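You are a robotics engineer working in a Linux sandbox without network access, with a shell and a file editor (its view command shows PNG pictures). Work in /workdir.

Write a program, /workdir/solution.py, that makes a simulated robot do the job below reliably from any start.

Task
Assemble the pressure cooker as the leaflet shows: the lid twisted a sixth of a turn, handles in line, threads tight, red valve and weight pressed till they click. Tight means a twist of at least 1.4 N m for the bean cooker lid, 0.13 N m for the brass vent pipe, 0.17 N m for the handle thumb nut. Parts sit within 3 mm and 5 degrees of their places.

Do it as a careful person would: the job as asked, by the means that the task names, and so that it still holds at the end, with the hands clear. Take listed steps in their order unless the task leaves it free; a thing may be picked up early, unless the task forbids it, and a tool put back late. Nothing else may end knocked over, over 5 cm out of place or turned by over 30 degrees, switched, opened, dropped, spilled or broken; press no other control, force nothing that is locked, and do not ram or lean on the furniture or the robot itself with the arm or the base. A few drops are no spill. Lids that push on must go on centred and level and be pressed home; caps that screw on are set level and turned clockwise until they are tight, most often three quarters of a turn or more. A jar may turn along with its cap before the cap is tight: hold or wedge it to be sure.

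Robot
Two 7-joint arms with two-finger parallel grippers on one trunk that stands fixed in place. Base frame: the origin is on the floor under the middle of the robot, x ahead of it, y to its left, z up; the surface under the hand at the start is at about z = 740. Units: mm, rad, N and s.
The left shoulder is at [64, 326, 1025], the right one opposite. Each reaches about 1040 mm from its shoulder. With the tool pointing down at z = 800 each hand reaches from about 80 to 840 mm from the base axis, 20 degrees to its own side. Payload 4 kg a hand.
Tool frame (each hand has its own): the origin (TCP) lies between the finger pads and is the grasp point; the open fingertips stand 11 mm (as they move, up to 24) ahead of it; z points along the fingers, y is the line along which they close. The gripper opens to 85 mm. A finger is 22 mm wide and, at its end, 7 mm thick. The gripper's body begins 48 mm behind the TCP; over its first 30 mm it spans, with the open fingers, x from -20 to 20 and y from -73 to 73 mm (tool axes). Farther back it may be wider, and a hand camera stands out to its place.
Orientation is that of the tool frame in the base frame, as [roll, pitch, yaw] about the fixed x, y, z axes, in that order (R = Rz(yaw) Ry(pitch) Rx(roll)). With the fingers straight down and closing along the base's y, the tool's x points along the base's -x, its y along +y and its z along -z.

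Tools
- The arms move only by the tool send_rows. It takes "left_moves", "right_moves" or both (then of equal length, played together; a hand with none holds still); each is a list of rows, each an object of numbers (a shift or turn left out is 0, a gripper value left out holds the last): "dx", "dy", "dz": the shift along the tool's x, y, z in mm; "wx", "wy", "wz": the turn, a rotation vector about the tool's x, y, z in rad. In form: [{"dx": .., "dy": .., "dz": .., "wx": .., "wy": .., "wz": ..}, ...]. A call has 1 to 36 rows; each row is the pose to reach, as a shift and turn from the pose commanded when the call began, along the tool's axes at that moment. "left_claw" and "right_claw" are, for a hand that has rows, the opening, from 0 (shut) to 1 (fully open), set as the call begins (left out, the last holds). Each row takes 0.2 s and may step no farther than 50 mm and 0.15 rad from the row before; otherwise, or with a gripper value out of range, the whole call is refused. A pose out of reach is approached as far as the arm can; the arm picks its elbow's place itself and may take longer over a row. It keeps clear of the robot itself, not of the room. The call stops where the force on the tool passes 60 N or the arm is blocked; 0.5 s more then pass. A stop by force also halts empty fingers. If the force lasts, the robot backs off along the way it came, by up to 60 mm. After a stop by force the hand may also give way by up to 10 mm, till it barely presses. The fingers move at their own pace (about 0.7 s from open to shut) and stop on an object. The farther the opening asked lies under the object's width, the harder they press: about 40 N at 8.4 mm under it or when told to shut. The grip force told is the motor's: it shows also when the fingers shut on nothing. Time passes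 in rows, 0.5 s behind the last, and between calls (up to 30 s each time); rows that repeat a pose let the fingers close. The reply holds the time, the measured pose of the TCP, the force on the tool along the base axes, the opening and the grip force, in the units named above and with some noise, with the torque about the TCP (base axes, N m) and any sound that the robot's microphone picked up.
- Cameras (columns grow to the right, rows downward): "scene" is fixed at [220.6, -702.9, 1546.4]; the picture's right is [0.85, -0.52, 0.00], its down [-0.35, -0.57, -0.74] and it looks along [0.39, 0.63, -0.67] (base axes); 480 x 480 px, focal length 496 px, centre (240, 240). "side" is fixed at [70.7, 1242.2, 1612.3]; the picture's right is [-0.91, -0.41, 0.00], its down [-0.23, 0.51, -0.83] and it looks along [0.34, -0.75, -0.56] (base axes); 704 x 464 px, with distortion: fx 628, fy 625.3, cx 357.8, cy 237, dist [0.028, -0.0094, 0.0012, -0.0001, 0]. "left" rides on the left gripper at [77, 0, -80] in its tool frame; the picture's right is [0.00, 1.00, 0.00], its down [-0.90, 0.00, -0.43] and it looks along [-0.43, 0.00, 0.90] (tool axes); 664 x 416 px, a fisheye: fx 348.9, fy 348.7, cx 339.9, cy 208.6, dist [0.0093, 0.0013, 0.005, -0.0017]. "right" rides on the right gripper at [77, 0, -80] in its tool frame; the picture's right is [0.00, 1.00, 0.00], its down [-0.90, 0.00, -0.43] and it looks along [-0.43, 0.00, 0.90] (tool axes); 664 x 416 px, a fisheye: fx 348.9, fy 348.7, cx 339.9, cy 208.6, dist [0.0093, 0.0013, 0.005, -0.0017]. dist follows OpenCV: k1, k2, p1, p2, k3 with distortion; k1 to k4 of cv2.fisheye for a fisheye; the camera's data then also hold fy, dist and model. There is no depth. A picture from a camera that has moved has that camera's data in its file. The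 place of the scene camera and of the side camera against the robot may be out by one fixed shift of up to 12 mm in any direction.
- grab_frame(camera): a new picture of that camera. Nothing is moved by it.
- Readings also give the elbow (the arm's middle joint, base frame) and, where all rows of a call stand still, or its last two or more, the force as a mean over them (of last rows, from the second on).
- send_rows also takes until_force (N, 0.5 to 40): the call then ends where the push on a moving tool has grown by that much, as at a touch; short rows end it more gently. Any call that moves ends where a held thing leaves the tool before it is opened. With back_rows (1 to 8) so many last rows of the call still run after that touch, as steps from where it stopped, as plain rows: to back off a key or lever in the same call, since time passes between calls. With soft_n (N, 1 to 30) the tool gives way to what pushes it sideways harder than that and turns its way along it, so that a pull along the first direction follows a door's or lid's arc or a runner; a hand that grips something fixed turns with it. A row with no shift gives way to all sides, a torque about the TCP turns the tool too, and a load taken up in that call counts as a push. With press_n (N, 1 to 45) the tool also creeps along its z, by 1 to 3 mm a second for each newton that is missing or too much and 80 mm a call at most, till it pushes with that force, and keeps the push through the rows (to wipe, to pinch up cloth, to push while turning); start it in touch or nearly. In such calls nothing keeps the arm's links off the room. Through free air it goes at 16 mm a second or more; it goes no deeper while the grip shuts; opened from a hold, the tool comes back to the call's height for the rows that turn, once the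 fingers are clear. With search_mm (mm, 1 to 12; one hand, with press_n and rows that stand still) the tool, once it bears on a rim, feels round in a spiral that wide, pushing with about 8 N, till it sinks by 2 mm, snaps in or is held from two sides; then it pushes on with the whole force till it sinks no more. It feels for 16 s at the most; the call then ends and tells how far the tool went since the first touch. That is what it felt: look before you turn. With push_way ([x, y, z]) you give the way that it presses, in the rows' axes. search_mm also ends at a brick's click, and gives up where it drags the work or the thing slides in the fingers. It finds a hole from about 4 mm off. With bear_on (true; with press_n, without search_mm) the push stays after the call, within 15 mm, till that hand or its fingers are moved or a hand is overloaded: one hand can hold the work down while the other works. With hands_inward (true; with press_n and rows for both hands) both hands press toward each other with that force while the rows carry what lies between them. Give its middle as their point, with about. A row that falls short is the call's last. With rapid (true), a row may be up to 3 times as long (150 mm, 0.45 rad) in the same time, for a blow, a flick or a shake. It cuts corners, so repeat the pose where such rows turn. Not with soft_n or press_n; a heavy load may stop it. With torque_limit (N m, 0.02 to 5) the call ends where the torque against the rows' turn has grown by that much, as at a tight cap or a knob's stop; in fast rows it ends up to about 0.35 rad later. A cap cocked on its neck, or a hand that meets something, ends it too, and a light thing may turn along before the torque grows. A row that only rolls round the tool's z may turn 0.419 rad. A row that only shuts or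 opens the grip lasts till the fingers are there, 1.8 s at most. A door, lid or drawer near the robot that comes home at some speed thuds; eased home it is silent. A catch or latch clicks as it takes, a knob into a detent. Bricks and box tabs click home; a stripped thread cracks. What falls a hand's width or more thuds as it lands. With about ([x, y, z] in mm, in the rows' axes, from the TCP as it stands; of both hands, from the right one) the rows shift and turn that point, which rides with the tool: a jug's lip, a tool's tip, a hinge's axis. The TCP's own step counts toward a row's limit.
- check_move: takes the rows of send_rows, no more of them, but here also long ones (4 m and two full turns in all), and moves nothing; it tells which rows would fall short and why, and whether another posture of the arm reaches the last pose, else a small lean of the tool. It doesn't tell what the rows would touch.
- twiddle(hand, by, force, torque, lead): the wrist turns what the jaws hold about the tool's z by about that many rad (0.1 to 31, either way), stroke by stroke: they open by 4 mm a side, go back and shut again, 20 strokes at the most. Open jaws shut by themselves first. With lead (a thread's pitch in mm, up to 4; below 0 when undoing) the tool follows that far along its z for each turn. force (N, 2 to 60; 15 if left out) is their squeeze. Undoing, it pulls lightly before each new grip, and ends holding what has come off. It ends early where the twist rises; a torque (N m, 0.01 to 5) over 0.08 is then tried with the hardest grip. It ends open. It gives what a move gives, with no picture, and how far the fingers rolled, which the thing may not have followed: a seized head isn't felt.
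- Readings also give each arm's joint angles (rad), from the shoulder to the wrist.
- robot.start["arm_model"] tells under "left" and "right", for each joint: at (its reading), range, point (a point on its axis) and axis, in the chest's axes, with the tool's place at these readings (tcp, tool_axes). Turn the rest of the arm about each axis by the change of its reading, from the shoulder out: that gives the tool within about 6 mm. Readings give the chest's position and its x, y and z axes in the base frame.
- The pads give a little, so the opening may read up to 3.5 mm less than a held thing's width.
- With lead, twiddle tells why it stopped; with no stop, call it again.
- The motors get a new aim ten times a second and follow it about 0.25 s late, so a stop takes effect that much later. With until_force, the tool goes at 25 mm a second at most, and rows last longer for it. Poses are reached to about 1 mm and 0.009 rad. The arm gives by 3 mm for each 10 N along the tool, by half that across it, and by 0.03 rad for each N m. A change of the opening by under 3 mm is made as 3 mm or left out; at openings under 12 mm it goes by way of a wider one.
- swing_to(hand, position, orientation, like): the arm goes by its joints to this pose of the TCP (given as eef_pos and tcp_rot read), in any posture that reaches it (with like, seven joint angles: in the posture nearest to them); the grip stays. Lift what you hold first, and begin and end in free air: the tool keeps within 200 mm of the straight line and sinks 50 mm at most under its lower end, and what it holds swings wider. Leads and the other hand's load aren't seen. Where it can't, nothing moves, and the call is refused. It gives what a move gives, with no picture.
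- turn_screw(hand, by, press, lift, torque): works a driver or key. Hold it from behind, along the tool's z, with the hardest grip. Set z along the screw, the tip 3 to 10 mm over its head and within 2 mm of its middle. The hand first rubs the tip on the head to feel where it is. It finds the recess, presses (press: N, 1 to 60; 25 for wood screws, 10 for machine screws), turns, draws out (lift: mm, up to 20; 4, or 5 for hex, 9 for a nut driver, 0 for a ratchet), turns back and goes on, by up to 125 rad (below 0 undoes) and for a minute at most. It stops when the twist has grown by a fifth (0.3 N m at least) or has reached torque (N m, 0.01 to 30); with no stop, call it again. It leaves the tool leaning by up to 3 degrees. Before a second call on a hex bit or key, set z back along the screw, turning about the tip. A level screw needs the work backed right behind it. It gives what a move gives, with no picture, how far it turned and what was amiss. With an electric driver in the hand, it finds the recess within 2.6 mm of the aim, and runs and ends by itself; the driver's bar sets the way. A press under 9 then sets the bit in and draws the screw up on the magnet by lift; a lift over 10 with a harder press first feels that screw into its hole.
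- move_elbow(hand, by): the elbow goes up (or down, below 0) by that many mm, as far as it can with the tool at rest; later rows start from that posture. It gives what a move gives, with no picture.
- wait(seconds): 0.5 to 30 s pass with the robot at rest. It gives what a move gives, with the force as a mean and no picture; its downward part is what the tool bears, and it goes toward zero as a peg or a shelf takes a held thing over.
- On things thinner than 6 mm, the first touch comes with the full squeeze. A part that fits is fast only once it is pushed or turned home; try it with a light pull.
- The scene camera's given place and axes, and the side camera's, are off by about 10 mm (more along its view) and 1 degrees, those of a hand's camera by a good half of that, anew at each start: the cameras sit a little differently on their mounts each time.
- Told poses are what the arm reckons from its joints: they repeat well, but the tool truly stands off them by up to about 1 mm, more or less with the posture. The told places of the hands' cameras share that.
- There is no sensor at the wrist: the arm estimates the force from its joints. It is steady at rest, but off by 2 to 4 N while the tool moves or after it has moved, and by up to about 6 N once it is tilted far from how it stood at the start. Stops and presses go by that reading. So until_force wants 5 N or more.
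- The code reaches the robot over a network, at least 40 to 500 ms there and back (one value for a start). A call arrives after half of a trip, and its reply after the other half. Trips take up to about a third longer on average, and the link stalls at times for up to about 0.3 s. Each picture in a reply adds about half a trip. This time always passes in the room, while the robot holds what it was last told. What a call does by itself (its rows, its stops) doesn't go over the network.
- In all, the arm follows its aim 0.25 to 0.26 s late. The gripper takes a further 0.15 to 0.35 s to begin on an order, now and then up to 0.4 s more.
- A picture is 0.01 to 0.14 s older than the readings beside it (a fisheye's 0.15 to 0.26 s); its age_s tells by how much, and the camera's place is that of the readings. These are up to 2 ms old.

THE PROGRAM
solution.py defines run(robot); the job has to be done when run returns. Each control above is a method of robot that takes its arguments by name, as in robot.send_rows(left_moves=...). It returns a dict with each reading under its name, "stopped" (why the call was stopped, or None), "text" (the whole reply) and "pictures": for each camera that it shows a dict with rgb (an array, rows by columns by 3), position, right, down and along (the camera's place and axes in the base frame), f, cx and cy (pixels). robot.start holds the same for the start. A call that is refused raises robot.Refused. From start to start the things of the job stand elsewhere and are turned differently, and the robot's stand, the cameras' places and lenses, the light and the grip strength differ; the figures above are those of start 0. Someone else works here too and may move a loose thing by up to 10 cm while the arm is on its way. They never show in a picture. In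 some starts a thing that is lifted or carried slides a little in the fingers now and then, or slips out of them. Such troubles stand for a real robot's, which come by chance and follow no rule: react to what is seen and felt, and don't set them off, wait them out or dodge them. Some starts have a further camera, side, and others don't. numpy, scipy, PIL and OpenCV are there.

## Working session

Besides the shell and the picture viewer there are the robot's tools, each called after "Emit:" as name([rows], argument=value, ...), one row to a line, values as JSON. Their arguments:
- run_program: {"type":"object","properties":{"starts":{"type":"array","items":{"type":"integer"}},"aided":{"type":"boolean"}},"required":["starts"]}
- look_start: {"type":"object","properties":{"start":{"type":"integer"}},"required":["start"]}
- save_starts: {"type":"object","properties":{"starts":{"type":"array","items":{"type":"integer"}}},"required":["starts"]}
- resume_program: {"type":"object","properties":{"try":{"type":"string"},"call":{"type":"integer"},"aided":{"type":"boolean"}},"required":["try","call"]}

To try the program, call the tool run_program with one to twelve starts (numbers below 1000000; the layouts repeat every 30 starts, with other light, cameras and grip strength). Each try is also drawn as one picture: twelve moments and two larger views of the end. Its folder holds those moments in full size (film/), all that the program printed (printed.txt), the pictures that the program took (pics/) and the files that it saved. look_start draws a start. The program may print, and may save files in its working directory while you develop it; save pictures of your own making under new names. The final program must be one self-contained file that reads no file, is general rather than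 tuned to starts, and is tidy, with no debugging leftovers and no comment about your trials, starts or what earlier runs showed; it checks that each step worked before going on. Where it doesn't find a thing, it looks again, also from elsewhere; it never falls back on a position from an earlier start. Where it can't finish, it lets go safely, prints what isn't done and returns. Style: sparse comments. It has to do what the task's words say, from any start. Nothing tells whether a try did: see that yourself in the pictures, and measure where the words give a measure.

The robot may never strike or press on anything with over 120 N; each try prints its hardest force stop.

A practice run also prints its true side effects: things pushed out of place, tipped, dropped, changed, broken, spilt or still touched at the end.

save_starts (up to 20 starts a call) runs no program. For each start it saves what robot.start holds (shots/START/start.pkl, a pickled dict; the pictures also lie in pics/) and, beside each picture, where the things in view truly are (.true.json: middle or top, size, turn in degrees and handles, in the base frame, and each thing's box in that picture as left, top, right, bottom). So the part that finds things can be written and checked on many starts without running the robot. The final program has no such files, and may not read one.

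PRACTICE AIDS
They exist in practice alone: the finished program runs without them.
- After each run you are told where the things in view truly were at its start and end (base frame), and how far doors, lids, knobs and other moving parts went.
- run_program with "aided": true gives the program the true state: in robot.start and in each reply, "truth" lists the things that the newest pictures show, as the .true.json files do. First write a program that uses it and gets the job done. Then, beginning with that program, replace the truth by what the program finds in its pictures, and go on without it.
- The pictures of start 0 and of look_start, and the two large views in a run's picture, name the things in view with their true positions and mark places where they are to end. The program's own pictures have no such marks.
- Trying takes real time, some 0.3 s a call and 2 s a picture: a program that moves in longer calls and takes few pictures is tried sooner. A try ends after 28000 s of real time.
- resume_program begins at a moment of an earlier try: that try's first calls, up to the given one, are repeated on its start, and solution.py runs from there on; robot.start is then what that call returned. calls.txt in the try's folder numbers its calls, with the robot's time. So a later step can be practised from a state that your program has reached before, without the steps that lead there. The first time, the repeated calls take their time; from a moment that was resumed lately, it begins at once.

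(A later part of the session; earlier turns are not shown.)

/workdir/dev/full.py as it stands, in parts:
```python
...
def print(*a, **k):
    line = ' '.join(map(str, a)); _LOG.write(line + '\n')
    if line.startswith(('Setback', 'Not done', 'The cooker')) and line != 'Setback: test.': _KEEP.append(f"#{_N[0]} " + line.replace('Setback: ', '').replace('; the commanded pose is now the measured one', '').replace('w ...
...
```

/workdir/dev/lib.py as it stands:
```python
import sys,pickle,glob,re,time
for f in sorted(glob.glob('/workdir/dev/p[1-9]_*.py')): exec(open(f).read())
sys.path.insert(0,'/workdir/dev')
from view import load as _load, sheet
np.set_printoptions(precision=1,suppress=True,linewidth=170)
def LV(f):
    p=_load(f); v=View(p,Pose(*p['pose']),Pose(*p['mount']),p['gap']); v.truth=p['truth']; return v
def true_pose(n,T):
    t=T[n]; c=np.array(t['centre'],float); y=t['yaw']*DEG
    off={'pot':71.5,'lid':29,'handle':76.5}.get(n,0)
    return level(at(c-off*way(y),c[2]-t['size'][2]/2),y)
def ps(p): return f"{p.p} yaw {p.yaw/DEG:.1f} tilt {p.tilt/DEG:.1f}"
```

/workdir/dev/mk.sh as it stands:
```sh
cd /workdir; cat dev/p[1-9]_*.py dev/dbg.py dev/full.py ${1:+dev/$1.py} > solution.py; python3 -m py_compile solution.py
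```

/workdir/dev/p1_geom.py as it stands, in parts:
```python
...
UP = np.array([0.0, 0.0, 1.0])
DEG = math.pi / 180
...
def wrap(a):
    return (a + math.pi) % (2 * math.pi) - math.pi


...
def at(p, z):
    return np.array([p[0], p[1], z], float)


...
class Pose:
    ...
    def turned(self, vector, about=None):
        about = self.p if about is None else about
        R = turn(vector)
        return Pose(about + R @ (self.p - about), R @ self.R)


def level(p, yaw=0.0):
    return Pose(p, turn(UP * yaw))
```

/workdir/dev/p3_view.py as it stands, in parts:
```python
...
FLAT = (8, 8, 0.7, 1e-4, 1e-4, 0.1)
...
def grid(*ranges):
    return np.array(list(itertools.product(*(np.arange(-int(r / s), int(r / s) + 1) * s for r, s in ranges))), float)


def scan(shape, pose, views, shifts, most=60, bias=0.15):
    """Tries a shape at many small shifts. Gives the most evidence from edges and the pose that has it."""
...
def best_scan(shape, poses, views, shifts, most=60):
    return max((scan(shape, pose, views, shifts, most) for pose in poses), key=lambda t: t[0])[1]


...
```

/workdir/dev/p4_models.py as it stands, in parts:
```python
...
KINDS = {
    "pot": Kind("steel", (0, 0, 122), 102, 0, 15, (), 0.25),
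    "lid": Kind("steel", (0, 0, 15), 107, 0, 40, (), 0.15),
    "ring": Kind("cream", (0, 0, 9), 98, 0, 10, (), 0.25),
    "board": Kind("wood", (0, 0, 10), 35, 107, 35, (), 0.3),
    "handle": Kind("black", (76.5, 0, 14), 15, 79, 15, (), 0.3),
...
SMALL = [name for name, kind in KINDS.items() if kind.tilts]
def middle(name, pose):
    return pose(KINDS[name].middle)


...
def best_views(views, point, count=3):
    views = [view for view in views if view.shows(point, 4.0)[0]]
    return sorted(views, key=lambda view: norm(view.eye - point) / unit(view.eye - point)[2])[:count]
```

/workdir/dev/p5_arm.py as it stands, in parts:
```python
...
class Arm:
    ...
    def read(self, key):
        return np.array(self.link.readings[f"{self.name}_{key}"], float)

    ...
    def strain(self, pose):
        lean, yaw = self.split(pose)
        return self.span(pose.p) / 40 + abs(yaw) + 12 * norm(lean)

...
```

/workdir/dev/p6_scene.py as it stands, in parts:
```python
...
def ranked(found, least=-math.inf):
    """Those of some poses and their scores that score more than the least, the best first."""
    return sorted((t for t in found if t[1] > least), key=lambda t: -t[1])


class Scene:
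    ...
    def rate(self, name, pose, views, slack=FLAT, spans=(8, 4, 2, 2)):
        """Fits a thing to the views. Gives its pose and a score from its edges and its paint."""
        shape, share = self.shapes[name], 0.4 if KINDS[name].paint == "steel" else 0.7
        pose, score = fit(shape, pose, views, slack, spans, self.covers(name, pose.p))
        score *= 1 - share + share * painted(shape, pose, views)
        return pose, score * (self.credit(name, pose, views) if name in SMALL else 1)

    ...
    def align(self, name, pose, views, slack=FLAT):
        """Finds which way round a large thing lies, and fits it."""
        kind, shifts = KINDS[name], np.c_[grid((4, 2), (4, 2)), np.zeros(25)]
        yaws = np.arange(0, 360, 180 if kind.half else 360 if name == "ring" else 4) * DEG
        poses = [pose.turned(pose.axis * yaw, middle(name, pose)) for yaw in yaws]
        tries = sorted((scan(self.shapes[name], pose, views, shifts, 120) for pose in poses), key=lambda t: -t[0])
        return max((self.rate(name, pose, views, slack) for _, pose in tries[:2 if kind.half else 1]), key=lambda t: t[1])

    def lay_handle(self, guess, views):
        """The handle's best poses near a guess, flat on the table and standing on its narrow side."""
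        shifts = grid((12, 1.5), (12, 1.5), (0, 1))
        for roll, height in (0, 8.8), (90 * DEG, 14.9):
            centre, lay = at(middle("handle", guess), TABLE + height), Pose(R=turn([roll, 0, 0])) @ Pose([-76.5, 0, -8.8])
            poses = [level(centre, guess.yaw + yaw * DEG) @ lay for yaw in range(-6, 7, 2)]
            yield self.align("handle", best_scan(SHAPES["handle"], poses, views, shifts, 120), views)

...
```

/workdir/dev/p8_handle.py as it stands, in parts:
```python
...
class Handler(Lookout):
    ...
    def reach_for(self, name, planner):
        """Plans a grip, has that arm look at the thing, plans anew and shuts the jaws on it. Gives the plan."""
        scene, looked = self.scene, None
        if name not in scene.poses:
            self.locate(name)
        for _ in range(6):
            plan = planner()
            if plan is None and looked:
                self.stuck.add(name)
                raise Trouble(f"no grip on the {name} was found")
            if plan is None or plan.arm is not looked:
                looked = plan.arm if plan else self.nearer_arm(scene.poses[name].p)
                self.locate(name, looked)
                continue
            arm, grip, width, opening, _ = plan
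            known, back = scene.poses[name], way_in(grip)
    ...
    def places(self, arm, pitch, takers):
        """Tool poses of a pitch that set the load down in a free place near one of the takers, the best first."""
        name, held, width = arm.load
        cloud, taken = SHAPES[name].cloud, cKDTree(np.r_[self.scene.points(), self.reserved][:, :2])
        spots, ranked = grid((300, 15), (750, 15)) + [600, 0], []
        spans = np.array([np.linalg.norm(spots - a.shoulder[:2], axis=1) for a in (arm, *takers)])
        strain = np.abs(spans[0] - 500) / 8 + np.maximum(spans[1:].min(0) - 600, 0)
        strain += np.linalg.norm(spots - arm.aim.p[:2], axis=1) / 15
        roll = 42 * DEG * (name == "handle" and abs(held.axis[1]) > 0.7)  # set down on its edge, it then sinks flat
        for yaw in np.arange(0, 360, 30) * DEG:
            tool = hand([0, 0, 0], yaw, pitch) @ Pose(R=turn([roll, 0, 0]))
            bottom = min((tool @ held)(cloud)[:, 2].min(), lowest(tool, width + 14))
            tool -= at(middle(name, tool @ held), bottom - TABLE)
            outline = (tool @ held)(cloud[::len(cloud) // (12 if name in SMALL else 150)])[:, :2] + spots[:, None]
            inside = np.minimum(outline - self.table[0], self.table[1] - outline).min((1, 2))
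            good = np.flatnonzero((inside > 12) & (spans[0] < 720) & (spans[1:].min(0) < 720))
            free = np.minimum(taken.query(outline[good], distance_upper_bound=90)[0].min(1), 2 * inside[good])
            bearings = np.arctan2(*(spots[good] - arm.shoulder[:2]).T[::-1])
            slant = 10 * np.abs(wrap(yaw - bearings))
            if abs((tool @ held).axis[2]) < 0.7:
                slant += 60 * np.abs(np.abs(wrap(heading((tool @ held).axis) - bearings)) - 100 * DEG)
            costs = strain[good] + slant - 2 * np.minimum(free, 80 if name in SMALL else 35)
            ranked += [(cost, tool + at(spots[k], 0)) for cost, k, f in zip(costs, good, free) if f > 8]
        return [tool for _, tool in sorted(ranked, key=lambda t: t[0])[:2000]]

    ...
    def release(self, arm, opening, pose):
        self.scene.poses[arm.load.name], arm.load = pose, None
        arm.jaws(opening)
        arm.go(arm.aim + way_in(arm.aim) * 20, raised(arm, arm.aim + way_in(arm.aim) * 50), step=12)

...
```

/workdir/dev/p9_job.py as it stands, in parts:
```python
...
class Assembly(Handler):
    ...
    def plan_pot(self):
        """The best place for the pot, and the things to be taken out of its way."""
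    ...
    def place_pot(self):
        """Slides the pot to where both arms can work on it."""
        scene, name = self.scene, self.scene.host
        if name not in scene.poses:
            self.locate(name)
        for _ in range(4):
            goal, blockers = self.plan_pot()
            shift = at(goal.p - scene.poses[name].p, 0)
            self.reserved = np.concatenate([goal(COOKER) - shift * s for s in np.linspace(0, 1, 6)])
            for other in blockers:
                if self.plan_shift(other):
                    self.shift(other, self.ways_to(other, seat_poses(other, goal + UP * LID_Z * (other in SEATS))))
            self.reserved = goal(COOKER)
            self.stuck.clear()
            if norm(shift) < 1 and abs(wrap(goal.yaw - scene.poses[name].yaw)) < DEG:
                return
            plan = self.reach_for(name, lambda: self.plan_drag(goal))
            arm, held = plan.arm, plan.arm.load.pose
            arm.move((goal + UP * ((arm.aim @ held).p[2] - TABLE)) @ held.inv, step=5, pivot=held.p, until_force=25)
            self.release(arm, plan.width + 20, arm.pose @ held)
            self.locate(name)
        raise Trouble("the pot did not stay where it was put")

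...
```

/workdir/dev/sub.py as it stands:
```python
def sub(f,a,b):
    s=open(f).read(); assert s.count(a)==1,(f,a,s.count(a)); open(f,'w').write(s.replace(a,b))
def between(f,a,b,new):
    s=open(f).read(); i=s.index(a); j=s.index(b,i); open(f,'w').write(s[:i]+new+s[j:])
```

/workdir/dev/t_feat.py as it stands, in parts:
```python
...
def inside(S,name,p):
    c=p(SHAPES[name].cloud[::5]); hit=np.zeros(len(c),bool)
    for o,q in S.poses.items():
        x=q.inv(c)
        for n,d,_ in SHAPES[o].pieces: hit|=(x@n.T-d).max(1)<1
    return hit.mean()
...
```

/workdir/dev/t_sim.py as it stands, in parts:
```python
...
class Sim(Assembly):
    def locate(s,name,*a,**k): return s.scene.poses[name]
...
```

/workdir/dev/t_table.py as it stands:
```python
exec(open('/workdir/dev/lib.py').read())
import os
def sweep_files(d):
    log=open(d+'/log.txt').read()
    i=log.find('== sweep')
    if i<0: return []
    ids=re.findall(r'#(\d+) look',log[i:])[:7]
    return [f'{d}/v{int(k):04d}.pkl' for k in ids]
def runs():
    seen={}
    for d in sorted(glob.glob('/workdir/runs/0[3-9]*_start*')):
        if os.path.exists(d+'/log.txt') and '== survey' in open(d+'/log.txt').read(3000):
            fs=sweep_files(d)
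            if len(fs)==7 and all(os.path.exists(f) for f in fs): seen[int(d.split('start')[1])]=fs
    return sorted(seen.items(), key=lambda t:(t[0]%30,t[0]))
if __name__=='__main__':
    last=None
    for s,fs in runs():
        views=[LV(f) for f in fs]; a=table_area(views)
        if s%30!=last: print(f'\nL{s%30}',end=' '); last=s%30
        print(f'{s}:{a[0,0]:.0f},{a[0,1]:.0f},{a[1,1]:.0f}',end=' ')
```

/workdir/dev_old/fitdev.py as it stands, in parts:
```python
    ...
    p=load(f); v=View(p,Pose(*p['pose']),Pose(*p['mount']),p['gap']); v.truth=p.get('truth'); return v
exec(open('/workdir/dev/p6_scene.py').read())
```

View /tmp/a.png

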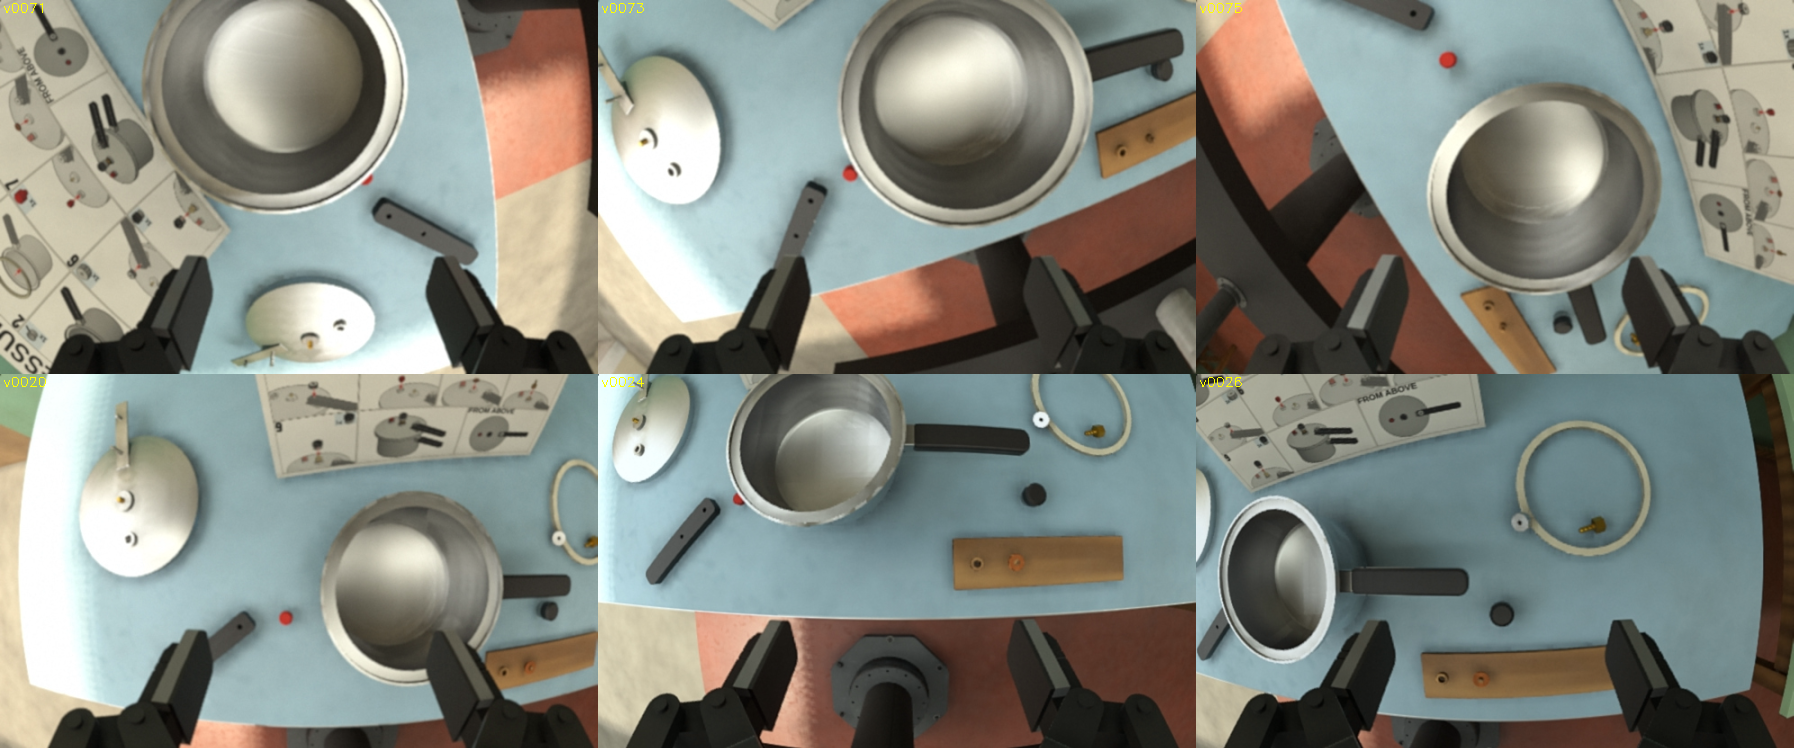

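```bash
cd /workdir; cat > /tmp/t7.py <<'EOF'
__name__='x'
exec(open('/workdir/dev/t_table.py').read())
def align2(self, name, pose, views, slack=FLAT):
    kind, shape = KINDS[name], self.shapes[name]
    poses = [pose.turned(pose.axis * yaw * DEG, middle(name, pose)) for yaw in (0, 180)[:1 + bool(kind.half)]]
    found = [self.rate(name, scan(shape, pose, views, grid((4, 2), (4, 2), (0, 1)), 120)[1], views, slack) for pose in poses]
    pose = found[0][0]
    poses = [pose.turned(pose.axis * yaw * DEG) for yaw in range(0, 360, 2)]
    pose = best_scan(shape, poses, views, grid((1, 1), (1, 1), (0, 1)), 200)
    return self.rate(name, pose, views, slack)
rng=np.random.default_rng(0)
out=[]
for s,fs in runs()[int(sys.argv[1])::2]:
    views=[LV(f) for f in fs]
    for n in ('pot','lid'):
        T=[v.truth for v in views if n in v.truth][-1]; tp=true_pose(n,T); sc=Scene()
        g=level(at(tp.p+np.r_[rng.uniform(-2,2,2),0],740),tp.yaw+(2+4*rng.integers(90))*DEG)
        vs=best_views(views,middle(n,g))
        t=time.time(); p,a=sc.align(n,g,vs); t1=time.time(); q,b=align2(sc,n,g.turned(UP*DEG),vs); t2=time.time()
        e,e2=wrap(p.yaw-tp.yaw)/DEG,wrap(q.yaw-tp.yaw)/DEG
        out.append((t1-t,t2-t1))
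        if max(abs(e),abs(e2))>2.5: print(s,n,f'{e:.1f} {a:.2f} | {e2:.1f} {b:.2f}')
print(len(out),np.mean(out,0))
EOF
export OMP_NUM_THREADS=1; python3 /tmp/t7.py 0 > /tmp/o0.txt & python3 /tmp/t7.py 1 > /tmp/o1.txt; wait; cat /tmp/o0.txt /tmp/o1.txt; echo; grep -h "^   pot:\|examine pot: \[\|examine lid: \[" runs/0[56]*/log.txt | sed 's/\[#.*//' | awk '{e=$NF+0; if(e>3||e<-3) print}' | head
```

```text
122 pot -65.4 0.39 | -0.2 0.51
112 [0.9 1.6]
110 [0.8 1.6]

   pot: [650.5  38.8 740.7] yaw 119.9 tilt 0.0 err [ 0.5 -0.7  1.2] -150.1
   examine pot: [649.9  39.2 740.5] yaw -68.6 tilt 0.0 err [-0.1 -0.3  1. ] 21.4 
```

```bash
cd /workdir/dev; cat > /tmp/ed.py <<'EOF'
exec(open('/workdir/dev/sub.py').read())
between('p6_scene.py','''        kind, shifts = KINDS[name], np.c_[grid((4, 2), (4, 2)), np.zeros(25)]''','''    def lay_handle(''','''        shape, shifts = self.shapes[name], grid((4, 2), (4, 2), (0, 1))
        ends = [pose, pose.turned(pose.axis * math.pi, middle(name, pose))] if KINDS[name].half else [pose]
        pose, score = ranked(self.rate(name, scan(shape, end, views, shifts, 120)[1], views, slack) for end in ends)[0]
        if name not in ("pot", "lid"):
            return pose, score
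        poses = [pose.turned(pose.axis * yaw * DEG) for yaw in range(0, 360, 2)]
        return self.rate(name, best_scan(shape, poses, views, shifts / 3, 200), views, slack)

''')
sub('p9_job.py','''        if name not in scene.poses:
            self.locate(name)
        for _ in range(4):
            goal, blockers = self.plan_pot()
''','''        for _ in range(4):
            self.locate(name)
            goal, blockers = self.plan_pot()
''')
sub('p9_job.py','''            self.release(arm, plan.width + 20, arm.pose @ held)
            self.locate(name)
''','''            self.release(arm, plan.width + 20, arm.pose @ held)
''')
sub('p8_handle.py','''            costs = strain[good] + slant - 2 * np.minimum(free, 80 if name in SMALL else 35)
''','''            costs = strain[good] + slant - 2 * np.minimum(free, 80 if name in SMALL else 35)
            costs -= 0.3 * np.minimum(inside[good], 160 * (name in SMALL))
''')
EOF
python3 /tmp/ed.py; cd ..; sh dev/mk.sh; export OMP_NUM_THREADS=1; (timeout 570 python3 dev/t_survey2.py . 2>&1 | tail -2); sed -n 1,200p dev/t_sim.py | head -80
```

```text
tart179 pipe 0.24/13
[  1.   29.  713.9]
exec(open('/workdir/dev/lib.py').read())
from multiprocessing import Pool
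import builtins
START=pickle.load(open(sorted(glob.glob('/workdir/shots/*/start.pkl'))[0],'rb'))
LAY=pickle.load(open('/workdir/dev/layouts.pkl','rb'))
class Fake: start=START
_pose=Arm.pose.fget
Arm.pose=property(lambda s: s.aim if hasattr(s,'aim') else _pose(s))
Arm.gap=property(lambda s: s.load.width if s.load else 40)
def _move(s,*g,**k): s.aim=g[-1]; return {'stopped':None}
Arm.move=_move; Arm.jaws=lambda s,o:o; Arm.rest=lambda s,*a,**k:None; Arm.swing=lambda s,p:None
def room_for(J,name,pose):
    c=pose(SHAPES[name].cloud); o=J.scene.points(name); o=o[o[:,2]<max(c[:,2].max(),TABLE+15)+2]
    m=middle(name,pose) if name!='pot' else pose.p
    pts=c[:,:2] if name in SMALL else m[None,:2]+[[-45,0]]
    if (pts<J.table[0]+3).any() or (pts>J.table[1]+[50,-3]).any(): return False
    for n in ('pot','lid'):
        if n!=name and n in J.scene.poses and np.linalg.norm(c[:,:2]-J.scene.poses[n].p[:2],axis=1).min()<(90 if J.scene.poses[n].p[2]>800 or n=='pot' else 108): return False
    return nearest(c[::3,:2],o[:,:2])>4
class Sim(Assembly):
    def locate(s,name,*a,**k): return s.scene.poses[name]
    def travel(s,arm,goal,*a,**k): arm.aim=goal
    def check_load(s,arm): return arm.load.pose
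    def reach_for(s,name,planner):
        s.picks+=1
        if s.picks==s.when and s.mode=='move':
            for _ in range(30):
                p=s.scene.poses[name]; q=(p+way(s.rng.uniform(0,7))*s.rng.uniform(30,100))
                if name in SMALL and p.tilt<1: q=level(q.p,q.yaw)
                if name in SMALL: q=q+UP*(TABLE-q(SHAPES[name].cloud)[:,2].min())
                if room_for(s,name,q): s.scene.poses[name]=q; s.log.append(f'MOVED {name}{q.p[:2].round()}'); break
        plan=planner()
        if s.picks>32: raise Trouble('too many')
        if plan is None: s.stuck.add(name); raise Trouble(f'no grip on {name}')
        plan.arm.aim=plan.grip; plan.arm.load=Load(name,plan.grip.inv@s.scene.poses.pop(name),plan.width)
        s.log.append(plan.arm.name[0]+':'+name+('' if plan.final else '~'))
        return plan
    def release(s,arm,opening,pose):
        if arm.load.name in('pot','lid') and pose.p[2]>800 or arm.load.name=='pot': s.log.append(f'{pose.p[:2].round()}/{pose.yaw/DEG:.0f}')
        n=arm.load.name
        if n not in ('pot','lid'):
            a=pose.axis; to=UP*np.sign(a[2]) if abs(a[2])>0.9 or n not in ('pipe','valve','weight') else unit(at(a,0))
            pose=pose.turned(turn_of(turn_onto(a,to)),middle(n,pose)); pose=pose+UP*(TABLE-pose(SHAPES[n].cloud)[:,2].min())
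            s.log.append(f'>{middle(n,pose)[:2].round()}' + ('' if pose.tilt<.1 else f'{pose.tilt/DEG:.0f}'))
        super().release(arm,opening,pose)
    def seal(s):
        arm=s.fetch('ring',seat_poses('ring',s.ready_pot())); arm.load=None
        s.scene.poses['ring']=s.scene.poses['pot']+UP*POT_LEDGE; s.scene.attach('ring','pot')
    def close(s):
        seat=s.ready_pot()@level(UP*LID_Z,LID_TURN); arm=s.fetch('lid',[seat]); arm.load=None
        s.scene.poses['lid']=s.scene.poses['pot']+UP*LID_Z; s.scene.attach('pot','lid')
    def mount(s,name):
        home=level([SEATS[name].x,0,SEATS[name].home])
        arm=s.fetch(name,seat_poses(name,s.ready_pot())); arm.load=None; lid=s.scene.poses['lid']
        if s.mode=='drop' and name==s.victim:
            s.victim=None
            for _ in range(200):
                R=turn(UP*s.rng.uniform(0,7))@turn([0,s.rng.choice([0,90] if name in('pipe','valve','weight') else [0])*DEG,0])
                q=Pose(at(lid.p,TABLE)+way(s.rng.uniform(0,7))*s.rng.uniform(110,230),R); q=q+UP*(TABLE-q(SHAPES[name].cloud)[:,2].min())
                if room_for(s,name,q): break
            s.scene.poses[name]=q; s.log.append(f'DROP {name}{q.p[:2].round()}'); raise Trouble('dropped')
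        s.scene.poses[name]=lid@home; s.scene.attach(name,'lid')
def make(n,seed=0):
    J=Sim(Fake); L=LAY[n]; J.scene.poses={k:Pose(*p) for k,p in L['poses'].items()}; J.table=L['table']; J.scene.leaflet=Pose(*L['leaflet'])
    J.rng=np.random.default_rng(seed*100+n); J.picks=0; J.log=[]; J.mode=None if not seed else 'move' if seed%2 else 'drop'
    J.when=J.rng.integers(1,11); J.victim=J.rng.choice(list(SEATS)); return J
def one(a):
    global print
    J=make(*a); t=time.time(); print=lambda x:J.log.append('!'+x[9:-1].replace('there is ','').replace('the ',''))
    ok=all(J.attempt(st) for st in [J.place_pot,J.seal,J.close]+[functools.partial(J.mount,n) for n in SEATS])
    line=f"{a} {'ok' if ok else 'FAIL'} {time.time()-t:.0f}s {J.picks}"
    if not ok or VERB: line+=' '+' '.join(J.log).replace('. ',' ').replace('.]',']')[:VERB or 420]
    if not ok or VERB or J.picks>19: builtins.print(line,flush=True)
    return ok,J.picks,time.time()-t
VERB=0
if __name__=='__main__':
    VERB=int(sys.argv[1]); jobs=eval(sys.argv[2]); r=np.array(Pool(2).map(one,jobs,1)); builtins.print(len(r),r.mean(0).round(3).tolist(),r.max(0))
```

```bash
cd /workdir; sed -i "s/def _move(s,\*g,\*\*k): s.aim=g\[-1\]; return {'stopped':None}/def _move(s,*g,**k): s.aim=g[-1]; return {'stopped':k.get('until_force')==5}/" dev/t_sim.py; export OMP_NUM_THREADS=1; timeout 570 python3 dev/t_sim.py 0 "[(n,s) for n in range(30) for s in (0,1)]"
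```

```text
60 [1.0, 12.85, 13.376] [ 1.  17.  42.4]
```

Emit:
run_program(starts=[231,232,233,234,235,236,237,238,239,240,241,242], aided=true)

```text
start 231: the program ran to its end; ended at 1522 s after 580 calls; force stops 0; side effects: none; picture: runs/063_start231/film.png
truly, at the start (base frame, mm): bean cooker pot middle [638.0, -69.0, 801.0], turned -78.0 degrees; cooker sealing ring middle [700.0, -444.0, 745.0], turned 39.0 degrees; cooker lid handle middle [436.0, 142.0, 749.0], turned -88.0 degrees; valve washer middle [445.0, -286.0, 759.0], turned -85.0 degrees; bean cooker lid middle [617.0, 315.0, 773.0], turned 102.0 degrees; handle thumb nut middle [570.0, -342.0, 746.0], turned -37.0 degrees; red safety valve middle [619.0, -306.0, 750.0], turned -86.0 degrees; brass vent pipe middle [473.0, -490.0, 749.0], turned 175.0 degrees; valve weight middle [411.0, -27.0, 756.0], turned -64.0 degrees; valve board middle [450.0, -341.0, 753.0], turned -85.0 degrees
truly, at the end (base frame, mm): bean cooker pot middle [597.0, -38.0, 801.0], turned -76.0 degrees; cooker sealing ring middle [579.0, 32.0, 862.0], turned 82.0 degrees; cooker lid handle middle [617.0, -115.0, 900.0], turned -76.0 degrees; valve washer middle [580.0, 31.0, 899.0], turned -82.0 degrees; bean cooker lid middle [587.0, 3.0, 888.0], turned -76.0 degrees; handle thumb nut middle [598.0, -41.0, 915.0], turned -11.0 degrees; red safety valve middle [567.0, 85.0, 897.0], turned -43.0 degrees; brass vent pipe middle [580.0, 31.0, 918.0], turned -10.0 degrees; valve weight middle [580.0, 31.0, 930.0], turned 135.0 degrees; valve board middle [450.0, -341.0, 753.0], turned -85.0 degrees
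#580 The cooker is assembled.
cpu 135 lid 0/-0/0 han 1/0 nut 1/1 val 1/0 was 0/1 pip 0/1 wei 0/0

start 232: the program ran to its end; ended at 1785 s after 712 calls; force stops 0; side effects: none; picture: runs/063_start232/film.png
truly, at the start (base frame, mm): bean cooker pot middle [650.0, -82.0, 801.0], turned -90.0 degrees; cooker sealing ring middle [755.0, -422.0, 745.0], turned -104.0 degrees; cooker lid handle middle [480.0, 121.0, 749.0], turned -81.0 degrees; valve washer middle [513.0, -209.0, 759.0], turned -90.0 degrees; bean cooker lid middle [714.0, 279.0, 773.0], turned -66.0 degrees; handle thumb nut middle [596.0, -512.0, 746.0], turned 0.0 degrees; red safety valve middle [510.0, -44.0, 750.0], turned -72.0 degrees; brass vent pipe middle [777.0, -186.0, 749.0], turned 5.0 degrees; valve weight middle [745.0, -267.0, 756.0], turned 110.0 degrees; valve board middle [513.0, -264.0, 753.0], turned -90.0 degrees
truly, at the end (base frame, mm): bean cooker pot middle [598.0, -35.0, 801.0], turned -73.0 degrees; cooker sealing ring middle [576.0, 34.0, 862.0], turned -57.0 degrees; cooker lid handle middle [620.0, -112.0, 900.0], turned -73.0 degrees; valve washer middle [576.0, 33.0, 899.0], turned -40.0 degrees; bean cooker lid middle [585.0, 5.0, 888.0], turned -73.0 degrees; handle thumb nut middle [598.0, -39.0, 915.0], turned 37.0 degrees; red safety valve middle [561.0, 86.0, 897.0], turned 2.0 degrees; brass vent pipe middle [577.0, 33.0, 918.0], turned -106.0 degrees; valve weight middle [577.0, 33.0, 930.0], turned 61.0 degrees; valve board middle [513.0, -264.0, 753.0], turned -90.0 degrees
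#188 the left arm row 5 (left hand): the held thing left the tool.
#712 The cooker is assembled.
cpu 161 lid 1/-0/0 han 1/0 nut 0/1 val 1/0 was 1/1 pip 1/1 wei 1/0

start 233: the program ran to its end; ended at 1648 s after 623 calls; force stops 0; side effects: none; picture: runs/063_start233/film.png
truly, at the start (base frame, mm): bean cooker pot middle [696.0, 11.0, 801.0], turned -92.0 degrees; cooker sealing ring middle [673.0, -378.0, 745.0], turned 98.0 degrees; cooker lid handle middle [516.0, 131.0, 749.0], turned -97.0 degrees; valve washer middle [504.0, -92.0, 759.0], turned -91.0 degrees; bean cooker lid middle [711.0, 362.0, 773.0], turned 177.0 degrees; handle thumb nut middle [606.0, -209.0, 746.0], turned 16.0 degrees; red safety valve middle [444.0, 157.0, 750.0], turned -37.0 degrees; brass vent pipe middle [637.0, -391.0, 749.0], turned 49.0 degrees; valve weight middle [483.0, -307.0, 756.0], turned -79.0 degrees; valve board middle [503.0, -147.0, 753.0], turned -91.0 degrees
truly, at the end (base frame, mm): bean cooker pot middle [569.0, 54.0, 801.0], turned -75.0 degrees; cooker sealing ring middle [551.0, 123.0, 862.0], turned 143.0 degrees; cooker lid handle middle [590.0, -23.0, 900.0], turned -74.0 degrees; valve washer middle [550.0, 124.0, 899.0], turned -112.0 degrees; bean cooker lid middle [558.0, 95.0, 888.0], turned -75.0 degrees; handle thumb nut middle [570.0, 51.0, 915.0], turned 28.0 degrees; red safety valve middle [535.0, 176.0, 897.0], turned -33.0 degrees; brass vent pipe middle [550.0, 123.0, 918.0], turned 160.0 degrees; valve weight middle [550.0, 123.0, 930.0], turned -122.0 degrees
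#623 The cooker is assembled.
cpu 147 lid 0/-0/0 han 1/0 nut 0/1 val 1/0 was 1/1 pip 0/1 wei 0/0

start 234: the program ran to its end; ended at 1697 s after 662 calls; force stops 0; side effects: none; picture: runs/063_start234/film.png
truly, at the start (base frame, mm): bean cooker pot middle [650.0, -132.0, 801.0], turned -90.0 degrees; cooker sealing ring middle [702.0, -467.0, 745.0], turned 7.0 degrees; cooker lid handle middle [479.0, 52.0, 749.0], turned -95.0 degrees; valve washer middle [491.0, -281.0, 759.0], turned -88.0 degrees; bean cooker lid middle [667.0, 218.0, 773.0], turned -103.0 degrees; handle thumb nut middle [838.0, -358.0, 746.0], turned 133.0 degrees; red safety valve middle [668.0, -416.0, 750.0], turned 25.0 degrees; brass vent pipe middle [639.0, -512.0, 750.0], turned 43.0 degrees; valve weight middle [628.0, -356.0, 756.0], turned -43.0 degrees; valve board middle [493.0, -336.0, 753.0], turned -88.0 degrees
truly, at the end (base frame, mm): bean cooker pot middle [571.0, -62.0, 801.0], turned -73.0 degrees; cooker sealing ring middle [550.0, 7.0, 862.0], turned 55.0 degrees; cooker lid handle middle [593.0, -138.0, 900.0], turned -74.0 degrees; valve washer middle [551.0, 6.0, 899.0], turned -80.0 degrees; bean cooker lid middle [559.0, -21.0, 888.0], turned -74.0 degrees; handle thumb nut middle [572.0, -65.0, 915.0], turned 165.0 degrees; red safety valve middle [535.0, 59.0, 897.0], turned 85.0 degrees; brass vent pipe middle [550.0, 7.0, 918.0], turned -64.0 degrees; valve weight middle [550.0, 7.0, 930.0], turned -14.0 degrees; valve board middle [493.0, -336.0, 753.0], turned -88.0 degrees
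#496 the right arm fell short.
#662 The cooker is assembled.
cpu 145 lid 1/-0/-1 han 1/0 nut 0/1 val 1/0 was 1/1 pip 1/1 wei 1/0

start 235: the program ran to its end; ended at 1734 s after 587 calls; force stops 0; side effects: none; picture: runs/063_start235/film.png
truly, at the start (base frame, mm): bean cooker pot middle [657.0, 59.0, 801.0], turned -108.0 degrees; cooker sealing ring middle [678.0, -289.0, 745.0], turned -79.0 degrees; cooker lid handle middle [427.0, 217.0, 749.0], turned -89.0 degrees; valve washer middle [442.0, -134.0, 759.0], turned -85.0 degrees; bean cooker lid middle [632.0, 469.0, 773.0], turned 116.0 degrees; handle thumb nut middle [535.0, -283.0, 746.0], turned -129.0 degrees; red safety valve middle [735.0, -272.0, 750.0], turned -173.0 degrees; brass vent pipe middle [759.0, -201.0, 749.0], turned 28.0 degrees; valve weight middle [629.0, -312.0, 756.0], turned -76.0 degrees; valve board middle [447.0, -189.0, 753.0], turned -85.0 degrees
truly, at the end (base frame, mm): bean cooker pot middle [544.0, 5.0, 801.0], turned -94.0 degrees; cooker sealing ring middle [548.0, 77.0, 862.0], turned -53.0 degrees; cooker lid handle middle [539.0, -74.0, 900.0], turned -93.0 degrees; valve washer middle [548.0, 77.0, 899.0], turned 1.0 degrees; bean cooker lid middle [547.0, 48.0, 888.0], turned -94.0 degrees; handle thumb nut middle [544.0, 2.0, 915.0], turned -122.0 degrees; red safety valve middle [552.0, 131.0, 897.0], turned -131.0 degrees; brass vent pipe middle [548.0, 77.0, 918.0], turned 139.0 degrees; valve weight middle [548.0, 77.0, 930.0], turned -42.0 degrees; valve board middle [447.0, -189.0, 753.0], turned -85.0 degrees
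#587 The cooker is assembled.
cpu 140 lid 1/-0/0 han 1/0 nut 0/1 val 1/0 was 1/1 pip 1/1 wei 1/0

start 236: the program ran to its end; ended at 2226 s after 917 calls; force stops 0; side effects: none; picture: runs/063_start236/film.png
truly, at the start (base frame, mm): bean cooker pot middle [612.0, -44.0, 801.0], turned -90.0 degrees; cooker sealing ring middle [633.0, -357.0, 745.0], turned -99.0 degrees; cooker lid handle middle [439.0, 172.0, 749.0], turned -102.0 degrees; valve washer middle [449.0, -219.0, 759.0], turned -89.0 degrees; bean cooker lid middle [660.0, 352.0, 773.0], turned 169.0 degrees; handle thumb nut middle [430.0, -33.0, 746.0], turned 156.0 degrees; red safety valve middle [689.0, -357.0, 750.0], turned -153.0 degrees; brass vent pipe middle [612.0, -273.0, 759.0], turned 102.0 degrees; valve weight middle [561.0, -414.0, 766.0], turned -122.0 degrees; valve board middle [450.0, -274.0, 753.0], turned -89.0 degrees
truly, at the end (base frame, mm): bean cooker pot middle [555.0, 70.0, 801.0], turned -70.0 degrees; cooker sealing ring middle [530.0, 136.0, 862.0], turned 121.0 degrees; cooker lid handle middle [584.0, -6.0, 900.0], turned -69.0 degrees; valve washer middle [530.0, 137.0, 899.0], turned -62.0 degrees; bean cooker lid middle [540.0, 109.0, 888.0], turned -69.0 degrees; handle thumb nut middle [556.0, 66.0, 915.0], turned 48.0 degrees; red safety valve middle [511.0, 188.0, 897.0], turned -19.0 degrees; brass vent pipe middle [530.0, 137.0, 918.0], turned -45.0 degrees; valve weight middle [530.0, 137.0, 930.0], turned -54.0 degrees; valve board middle [450.0, -274.0, 753.0], turned -89.0 degrees
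#189 the right arm row 5 (right hand): the held thing left the tool.
#406 the right arm row 15 (right hand): the held thing left the tool.
#568 the right arm row 14 (right hand): the held thing left the tool.
#672 the place of the valve is out of reach.
#917 The cooker is assembled.
cpu 218 lid 1/-0/1 han 1/0 nut 0/1 val 1/0 was 1/1 pip 1/1 wei 1/0

start 237: the program ran to its end; ended at 1896 s after 642 calls; force stops 0; side effects: none; picture: runs/063_start237/film.png
truly, at the start (base frame, mm): bean cooker pot middle [672.0, -84.0, 801.0], turned -86.0 degrees; cooker sealing ring middle [720.0, -430.0, 745.0], turned -79.0 degrees; cooker lid handle middle [508.0, 57.0, 749.0], turned -94.0 degrees; valve washer middle [491.0, -230.0, 759.0], turned -89.0 degrees; bean cooker lid middle [662.0, 293.0, 773.0], turned -180.0 degrees; handle thumb nut middle [528.0, -477.0, 746.0], turned -131.0 degrees; red safety valve middle [448.0, -8.0, 750.0], turned 76.0 degrees; brass vent pipe middle [706.0, -410.0, 749.0], turned -25.0 degrees; valve weight middle [766.0, -463.0, 756.0], turned 16.0 degrees; valve board middle [492.0, -285.0, 753.0], turned -89.0 degrees
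truly, at the end (base frame, mm): bean cooker pot middle [591.0, -40.0, 801.0], turned -84.0 degrees; cooker sealing ring middle [583.0, 32.0, 862.0], turned -27.0 degrees; cooker lid handle middle [601.0, -119.0, 900.0], turned -83.0 degrees; valve washer middle [583.0, 31.0, 899.0], turned -100.0 degrees; bean cooker lid middle [586.0, 2.0, 888.0], turned -83.0 degrees; handle thumb nut middle [592.0, -43.0, 915.0], turned -102.0 degrees; red safety valve middle [576.0, 86.0, 897.0], turned 64.0 degrees; brass vent pipe middle [583.0, 31.0, 918.0], turned -11.0 degrees; valve weight middle [583.0, 31.0, 930.0], turned 60.0 degrees; valve board middle [492.0, -285.0, 753.0], turned -89.0 degrees
#642 The cooker is assembled.
cpu 139 lid 1/-0/1 han 1/0 nut 1/1 val 1/0 was 1/1 pip 1/1 wei 1/0

start 238: the program ran to its end; ended at 1774 s after 633 calls; force stops 0; side effects: none; picture: runs/063_start238/film.png
truly, at the start (base frame, mm): bean cooker pot middle [641.0, 3.0, 801.0], turned -89.0 degrees; cooker sealing ring middle [662.0, -308.0, 745.0], turned -89.0 degrees; cooker lid handle middle [443.0, 227.0, 749.0], turned -62.0 degrees; valve washer middle [465.0, -145.0, 759.0], turned -90.0 degrees; bean cooker lid middle [634.0, 402.0, 773.0], turned 96.0 degrees; handle thumb nut middle [553.0, -381.0, 746.0], turned -29.0 degrees; red safety valve middle [410.0, -191.0, 750.0], turned 163.0 degrees; brass vent pipe middle [736.0, -304.0, 749.0], turned -54.0 degrees; valve weight middle [606.0, -263.0, 756.0], turned -5.0 degrees; valve board middle [465.0, -200.0, 753.0], turned -90.0 degrees
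truly, at the end (base frame, mm): bean cooker pot middle [559.0, -7.0, 801.0], turned -87.0 degrees; cooker sealing ring middle [556.0, 64.0, 862.0], turned -41.0 degrees; cooker lid handle middle [563.0, -88.0, 900.0], turned -87.0 degrees; valve washer middle [555.0, 64.0, 899.0], turned 11.0 degrees; bean cooker lid middle [556.0, 35.0, 888.0], turned -87.0 degrees; handle thumb nut middle [559.0, -11.0, 915.0], turned -3.0 degrees; red safety valve middle [552.0, 119.0, 897.0], turned -145.0 degrees; brass vent pipe middle [555.0, 64.0, 918.0], turned -63.0 degrees; valve weight middle [555.0, 64.0, 930.0], turned 24.0 degrees; valve board middle [465.0, -200.0, 753.0], turned -90.0 degrees
#155 the left arm row 6 (left hand): the held thing left the tool.
#633 The cooker is assembled.
cpu 140 lid 1/-0/0 han 1/0 nut 1/1 val 0/0 was 1/1 pip 1/1 wei 1/0

start 239: the program ran to its end; ended at 1900 s after 664 calls; force stops 0; side effects: none; picture: runs/063_start239/film.png
truly, at the start (base frame, mm): bean cooker pot middle [613.0, -24.0, 801.0], turned -88.0 degrees; cooker sealing ring middle [741.0, -351.0, 745.0], turned -84.0 degrees; cooker lid handle middle [443.0, 142.0, 749.0], turned 93.0 degrees; valve washer middle [465.0, -195.0, 759.0], turned -90.0 degrees; bean cooker lid middle [629.0, 320.0, 773.0], turned 179.0 degrees; handle thumb nut middle [605.0, -304.0, 746.0], turned -86.0 degrees; red safety valve middle [677.0, -470.0, 750.0], turned -135.0 degrees; brass vent pipe middle [400.0, -238.0, 749.0], turned -25.0 degrees; valve weight middle [528.0, -243.0, 756.0], turned -140.0 degrees; valve board middle [465.0, -250.0, 753.0], turned -90.0 degrees
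truly, at the end (base frame, mm): bean cooker pot middle [532.0, 19.0, 801.0], turned -85.0 degrees; cooker sealing ring middle [526.0, 91.0, 862.0], turned -32.0 degrees; cooker lid handle middle [539.0, -61.0, 900.0], turned -85.0 degrees; valve washer middle [526.0, 91.0, 899.0], turned -61.0 degrees; bean cooker lid middle [528.0, 61.0, 888.0], turned -85.0 degrees; handle thumb nut middle [532.0, 16.0, 915.0], turned -49.0 degrees; red safety valve middle [521.0, 145.0, 897.0], turned -81.0 degrees; brass vent pipe middle [526.0, 90.0, 918.0], turned -88.0 degrees; valve weight middle [526.0, 90.0, 930.0], turned -124.0 degrees; valve board middle [465.0, -250.0, 753.0], turned -90.0 degrees
#261 the left arm row 5 (left hand): the held thing left the tool.
#283 the left arm row 12 (left hand): the held thing left the tool.
#664 The cooker is assembled.
cpu 142 lid 0/-0/0 han 0/0 nut 1/1 val 0/0 was 1/1 pip 1/1 wei 1/0

start 240: the program ran to its end; ended at 1935 s after 666 calls; force stops 0; side effects: none; picture: runs/063_start240/film.png
truly, at the start (base frame, mm): bean cooker pot middle [642.0, 86.0, 801.0], turned -82.0 degrees; cooker sealing ring middle [673.0, -304.0, 745.0], turned 55.0 degrees; cooker lid handle middle [444.0, 256.0, 749.0], turned 78.0 degrees; valve washer middle [437.0, -97.0, 759.0], turned -87.0 degrees; bean cooker lid middle [648.0, 481.0, 773.0], turned -107.0 degrees; handle thumb nut middle [467.0, -173.0, 756.0], turned -87.0 degrees; red safety valve middle [585.0, -384.0, 750.0], turned 62.0 degrees; brass vent pipe middle [700.0, -346.0, 749.0], turned 47.0 degrees; valve weight middle [642.0, -290.0, 759.0], turned 2.0 degrees; valve board middle [440.0, -152.0, 753.0], turned -87.0 degrees
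truly, at the end (base frame, mm): bean cooker pot middle [559.0, 10.0, 801.0], turned -80.0 degrees; cooker sealing ring middle [545.0, 80.0, 862.0], turned 109.0 degrees; cooker lid handle middle [572.0, -68.0, 900.0], turned -80.0 degrees; valve washer middle [547.0, 80.0, 899.0], turned -76.0 degrees; bean cooker lid middle [551.0, 52.0, 888.0], turned -80.0 degrees; handle thumb nut middle [559.0, 7.0, 915.0], turned -84.0 degrees; red safety valve middle [537.0, 135.0, 897.0], turned 115.0 degrees; brass vent pipe middle [546.0, 81.0, 918.0], turned -72.0 degrees; valve weight middle [546.0, 81.0, 930.0], turned -176.0 degrees
#666 The cooker is assembled.
cpu 142 lid 1/-0/0 han 1/0 nut 0/1 val 1/0 was 1/1 pip 0/1 wei 0/0

start 241: the program ran to its end; ended at 1991 s after 678 calls; force stops 0; side effects: none; picture: runs/063_start241/film.png
truly, at the start (base frame, mm): bean cooker pot middle [689.0, 6.0, 801.0], turned -97.0 degrees; cooker sealing ring middle [686.0, -366.0, 745.0], turned -81.0 degrees; cooker lid handle middle [505.0, 169.0, 749.0], turned 98.0 degrees; valve washer middle [490.0, -134.0, 759.0], turned -87.0 degrees; bean cooker lid middle [777.0, 425.0, 773.0], turned 40.0 degrees; handle thumb nut middle [471.0, -318.0, 756.0], turned 161.0 degrees; red safety valve middle [639.0, -381.0, 750.0], turned -104.0 degrees; brass vent pipe middle [700.0, -401.0, 749.0], turned 3.0 degrees; valve weight middle [627.0, -491.0, 756.0], turned 156.0 degrees; valve board middle [494.0, -189.0, 753.0], turned -87.0 degrees
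truly, at the end (base frame, mm): bean cooker pot middle [587.0, -14.0, 801.0], turned -79.0 degrees; cooker sealing ring middle [573.0, 55.0, 862.0], turned -41.0 degrees; cooker lid handle middle [602.0, -93.0, 900.0], turned -79.0 degrees; valve washer middle [574.0, 56.0, 899.0], turned -28.0 degrees; bean cooker lid middle [579.0, 27.0, 888.0], turned -79.0 degrees; handle thumb nut middle [588.0, -18.0, 915.0], turned 165.0 degrees; red safety valve middle [563.0, 110.0, 897.0], turned -60.0 degrees; brass vent pipe middle [573.0, 56.0, 918.0], turned 69.0 degrees; valve weight middle [573.0, 56.0, 930.0], turned 98.0 degrees; valve board middle [494.0, -189.0, 753.0], turned -87.0 degrees
#573 the right arm row 4 (right hand): the held thing left the tool.
#599 the right arm row 6 (right hand): the held thing left the tool.
#678 The cooker is assembled.
cpu 143 lid 1/-0/0 han 0/0 nut 0/1 val 1/0 was 1/1 pip 1/1 wei 1/0

start 242: the program ran to its end; ended at 1878 s after 653 calls; force stops 0; side effects: none; picture: runs/063_start242/film.png
truly, at the start (base frame, mm): bean cooker pot middle [708.0, -99.0, 801.0], turned -99.0 degrees; cooker sealing ring middle [780.0, -418.0, 745.0], turned -9.0 degrees; cooker lid handle middle [483.0, 74.0, 749.0], turned -79.0 degrees; valve washer middle [515.0, -245.0, 759.0], turned -90.0 degrees; bean cooker lid middle [691.0, 318.0, 773.0], turned -116.0 degrees; handle thumb nut middle [472.0, -417.0, 752.0], turned -22.0 degrees; red safety valve middle [448.0, -221.0, 750.0], turned -9.0 degrees; brass vent pipe middle [857.0, -436.0, 750.0], turned 179.0 degrees; valve weight middle [472.0, -138.0, 756.0], turned -40.0 degrees; valve board middle [515.0, -300.0, 753.0], turned -90.0 degrees
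truly, at the end (base frame, mm): bean cooker pot middle [600.0, -45.0, 801.0], turned -83.0 degrees; cooker sealing ring middle [591.0, 25.0, 862.0], turned 29.0 degrees; cooker lid handle middle [610.0, -124.0, 900.0], turned -83.0 degrees; valve washer middle [591.0, 26.0, 899.0], turned -41.0 degrees; bean cooker lid middle [595.0, -3.0, 888.0], turned -83.0 degrees; handle thumb nut middle [601.0, -48.0, 915.0], turned 55.0 degrees; red safety valve middle [585.0, 81.0, 897.0], turned 8.0 degrees; brass vent pipe middle [592.0, 26.0, 918.0], turned 125.0 degrees; valve weight middle [592.0, 26.0, 930.0], turned 49.0 degrees; valve board middle [515.0, -300.0, 753.0], turned -90.0 degrees
#653 The cooker is assembled.
cpu 142 lid 0/-0/0 han 1/0 nut 1/1 val 1/0 was 1/1 pip 1/1 wei 1/0
```

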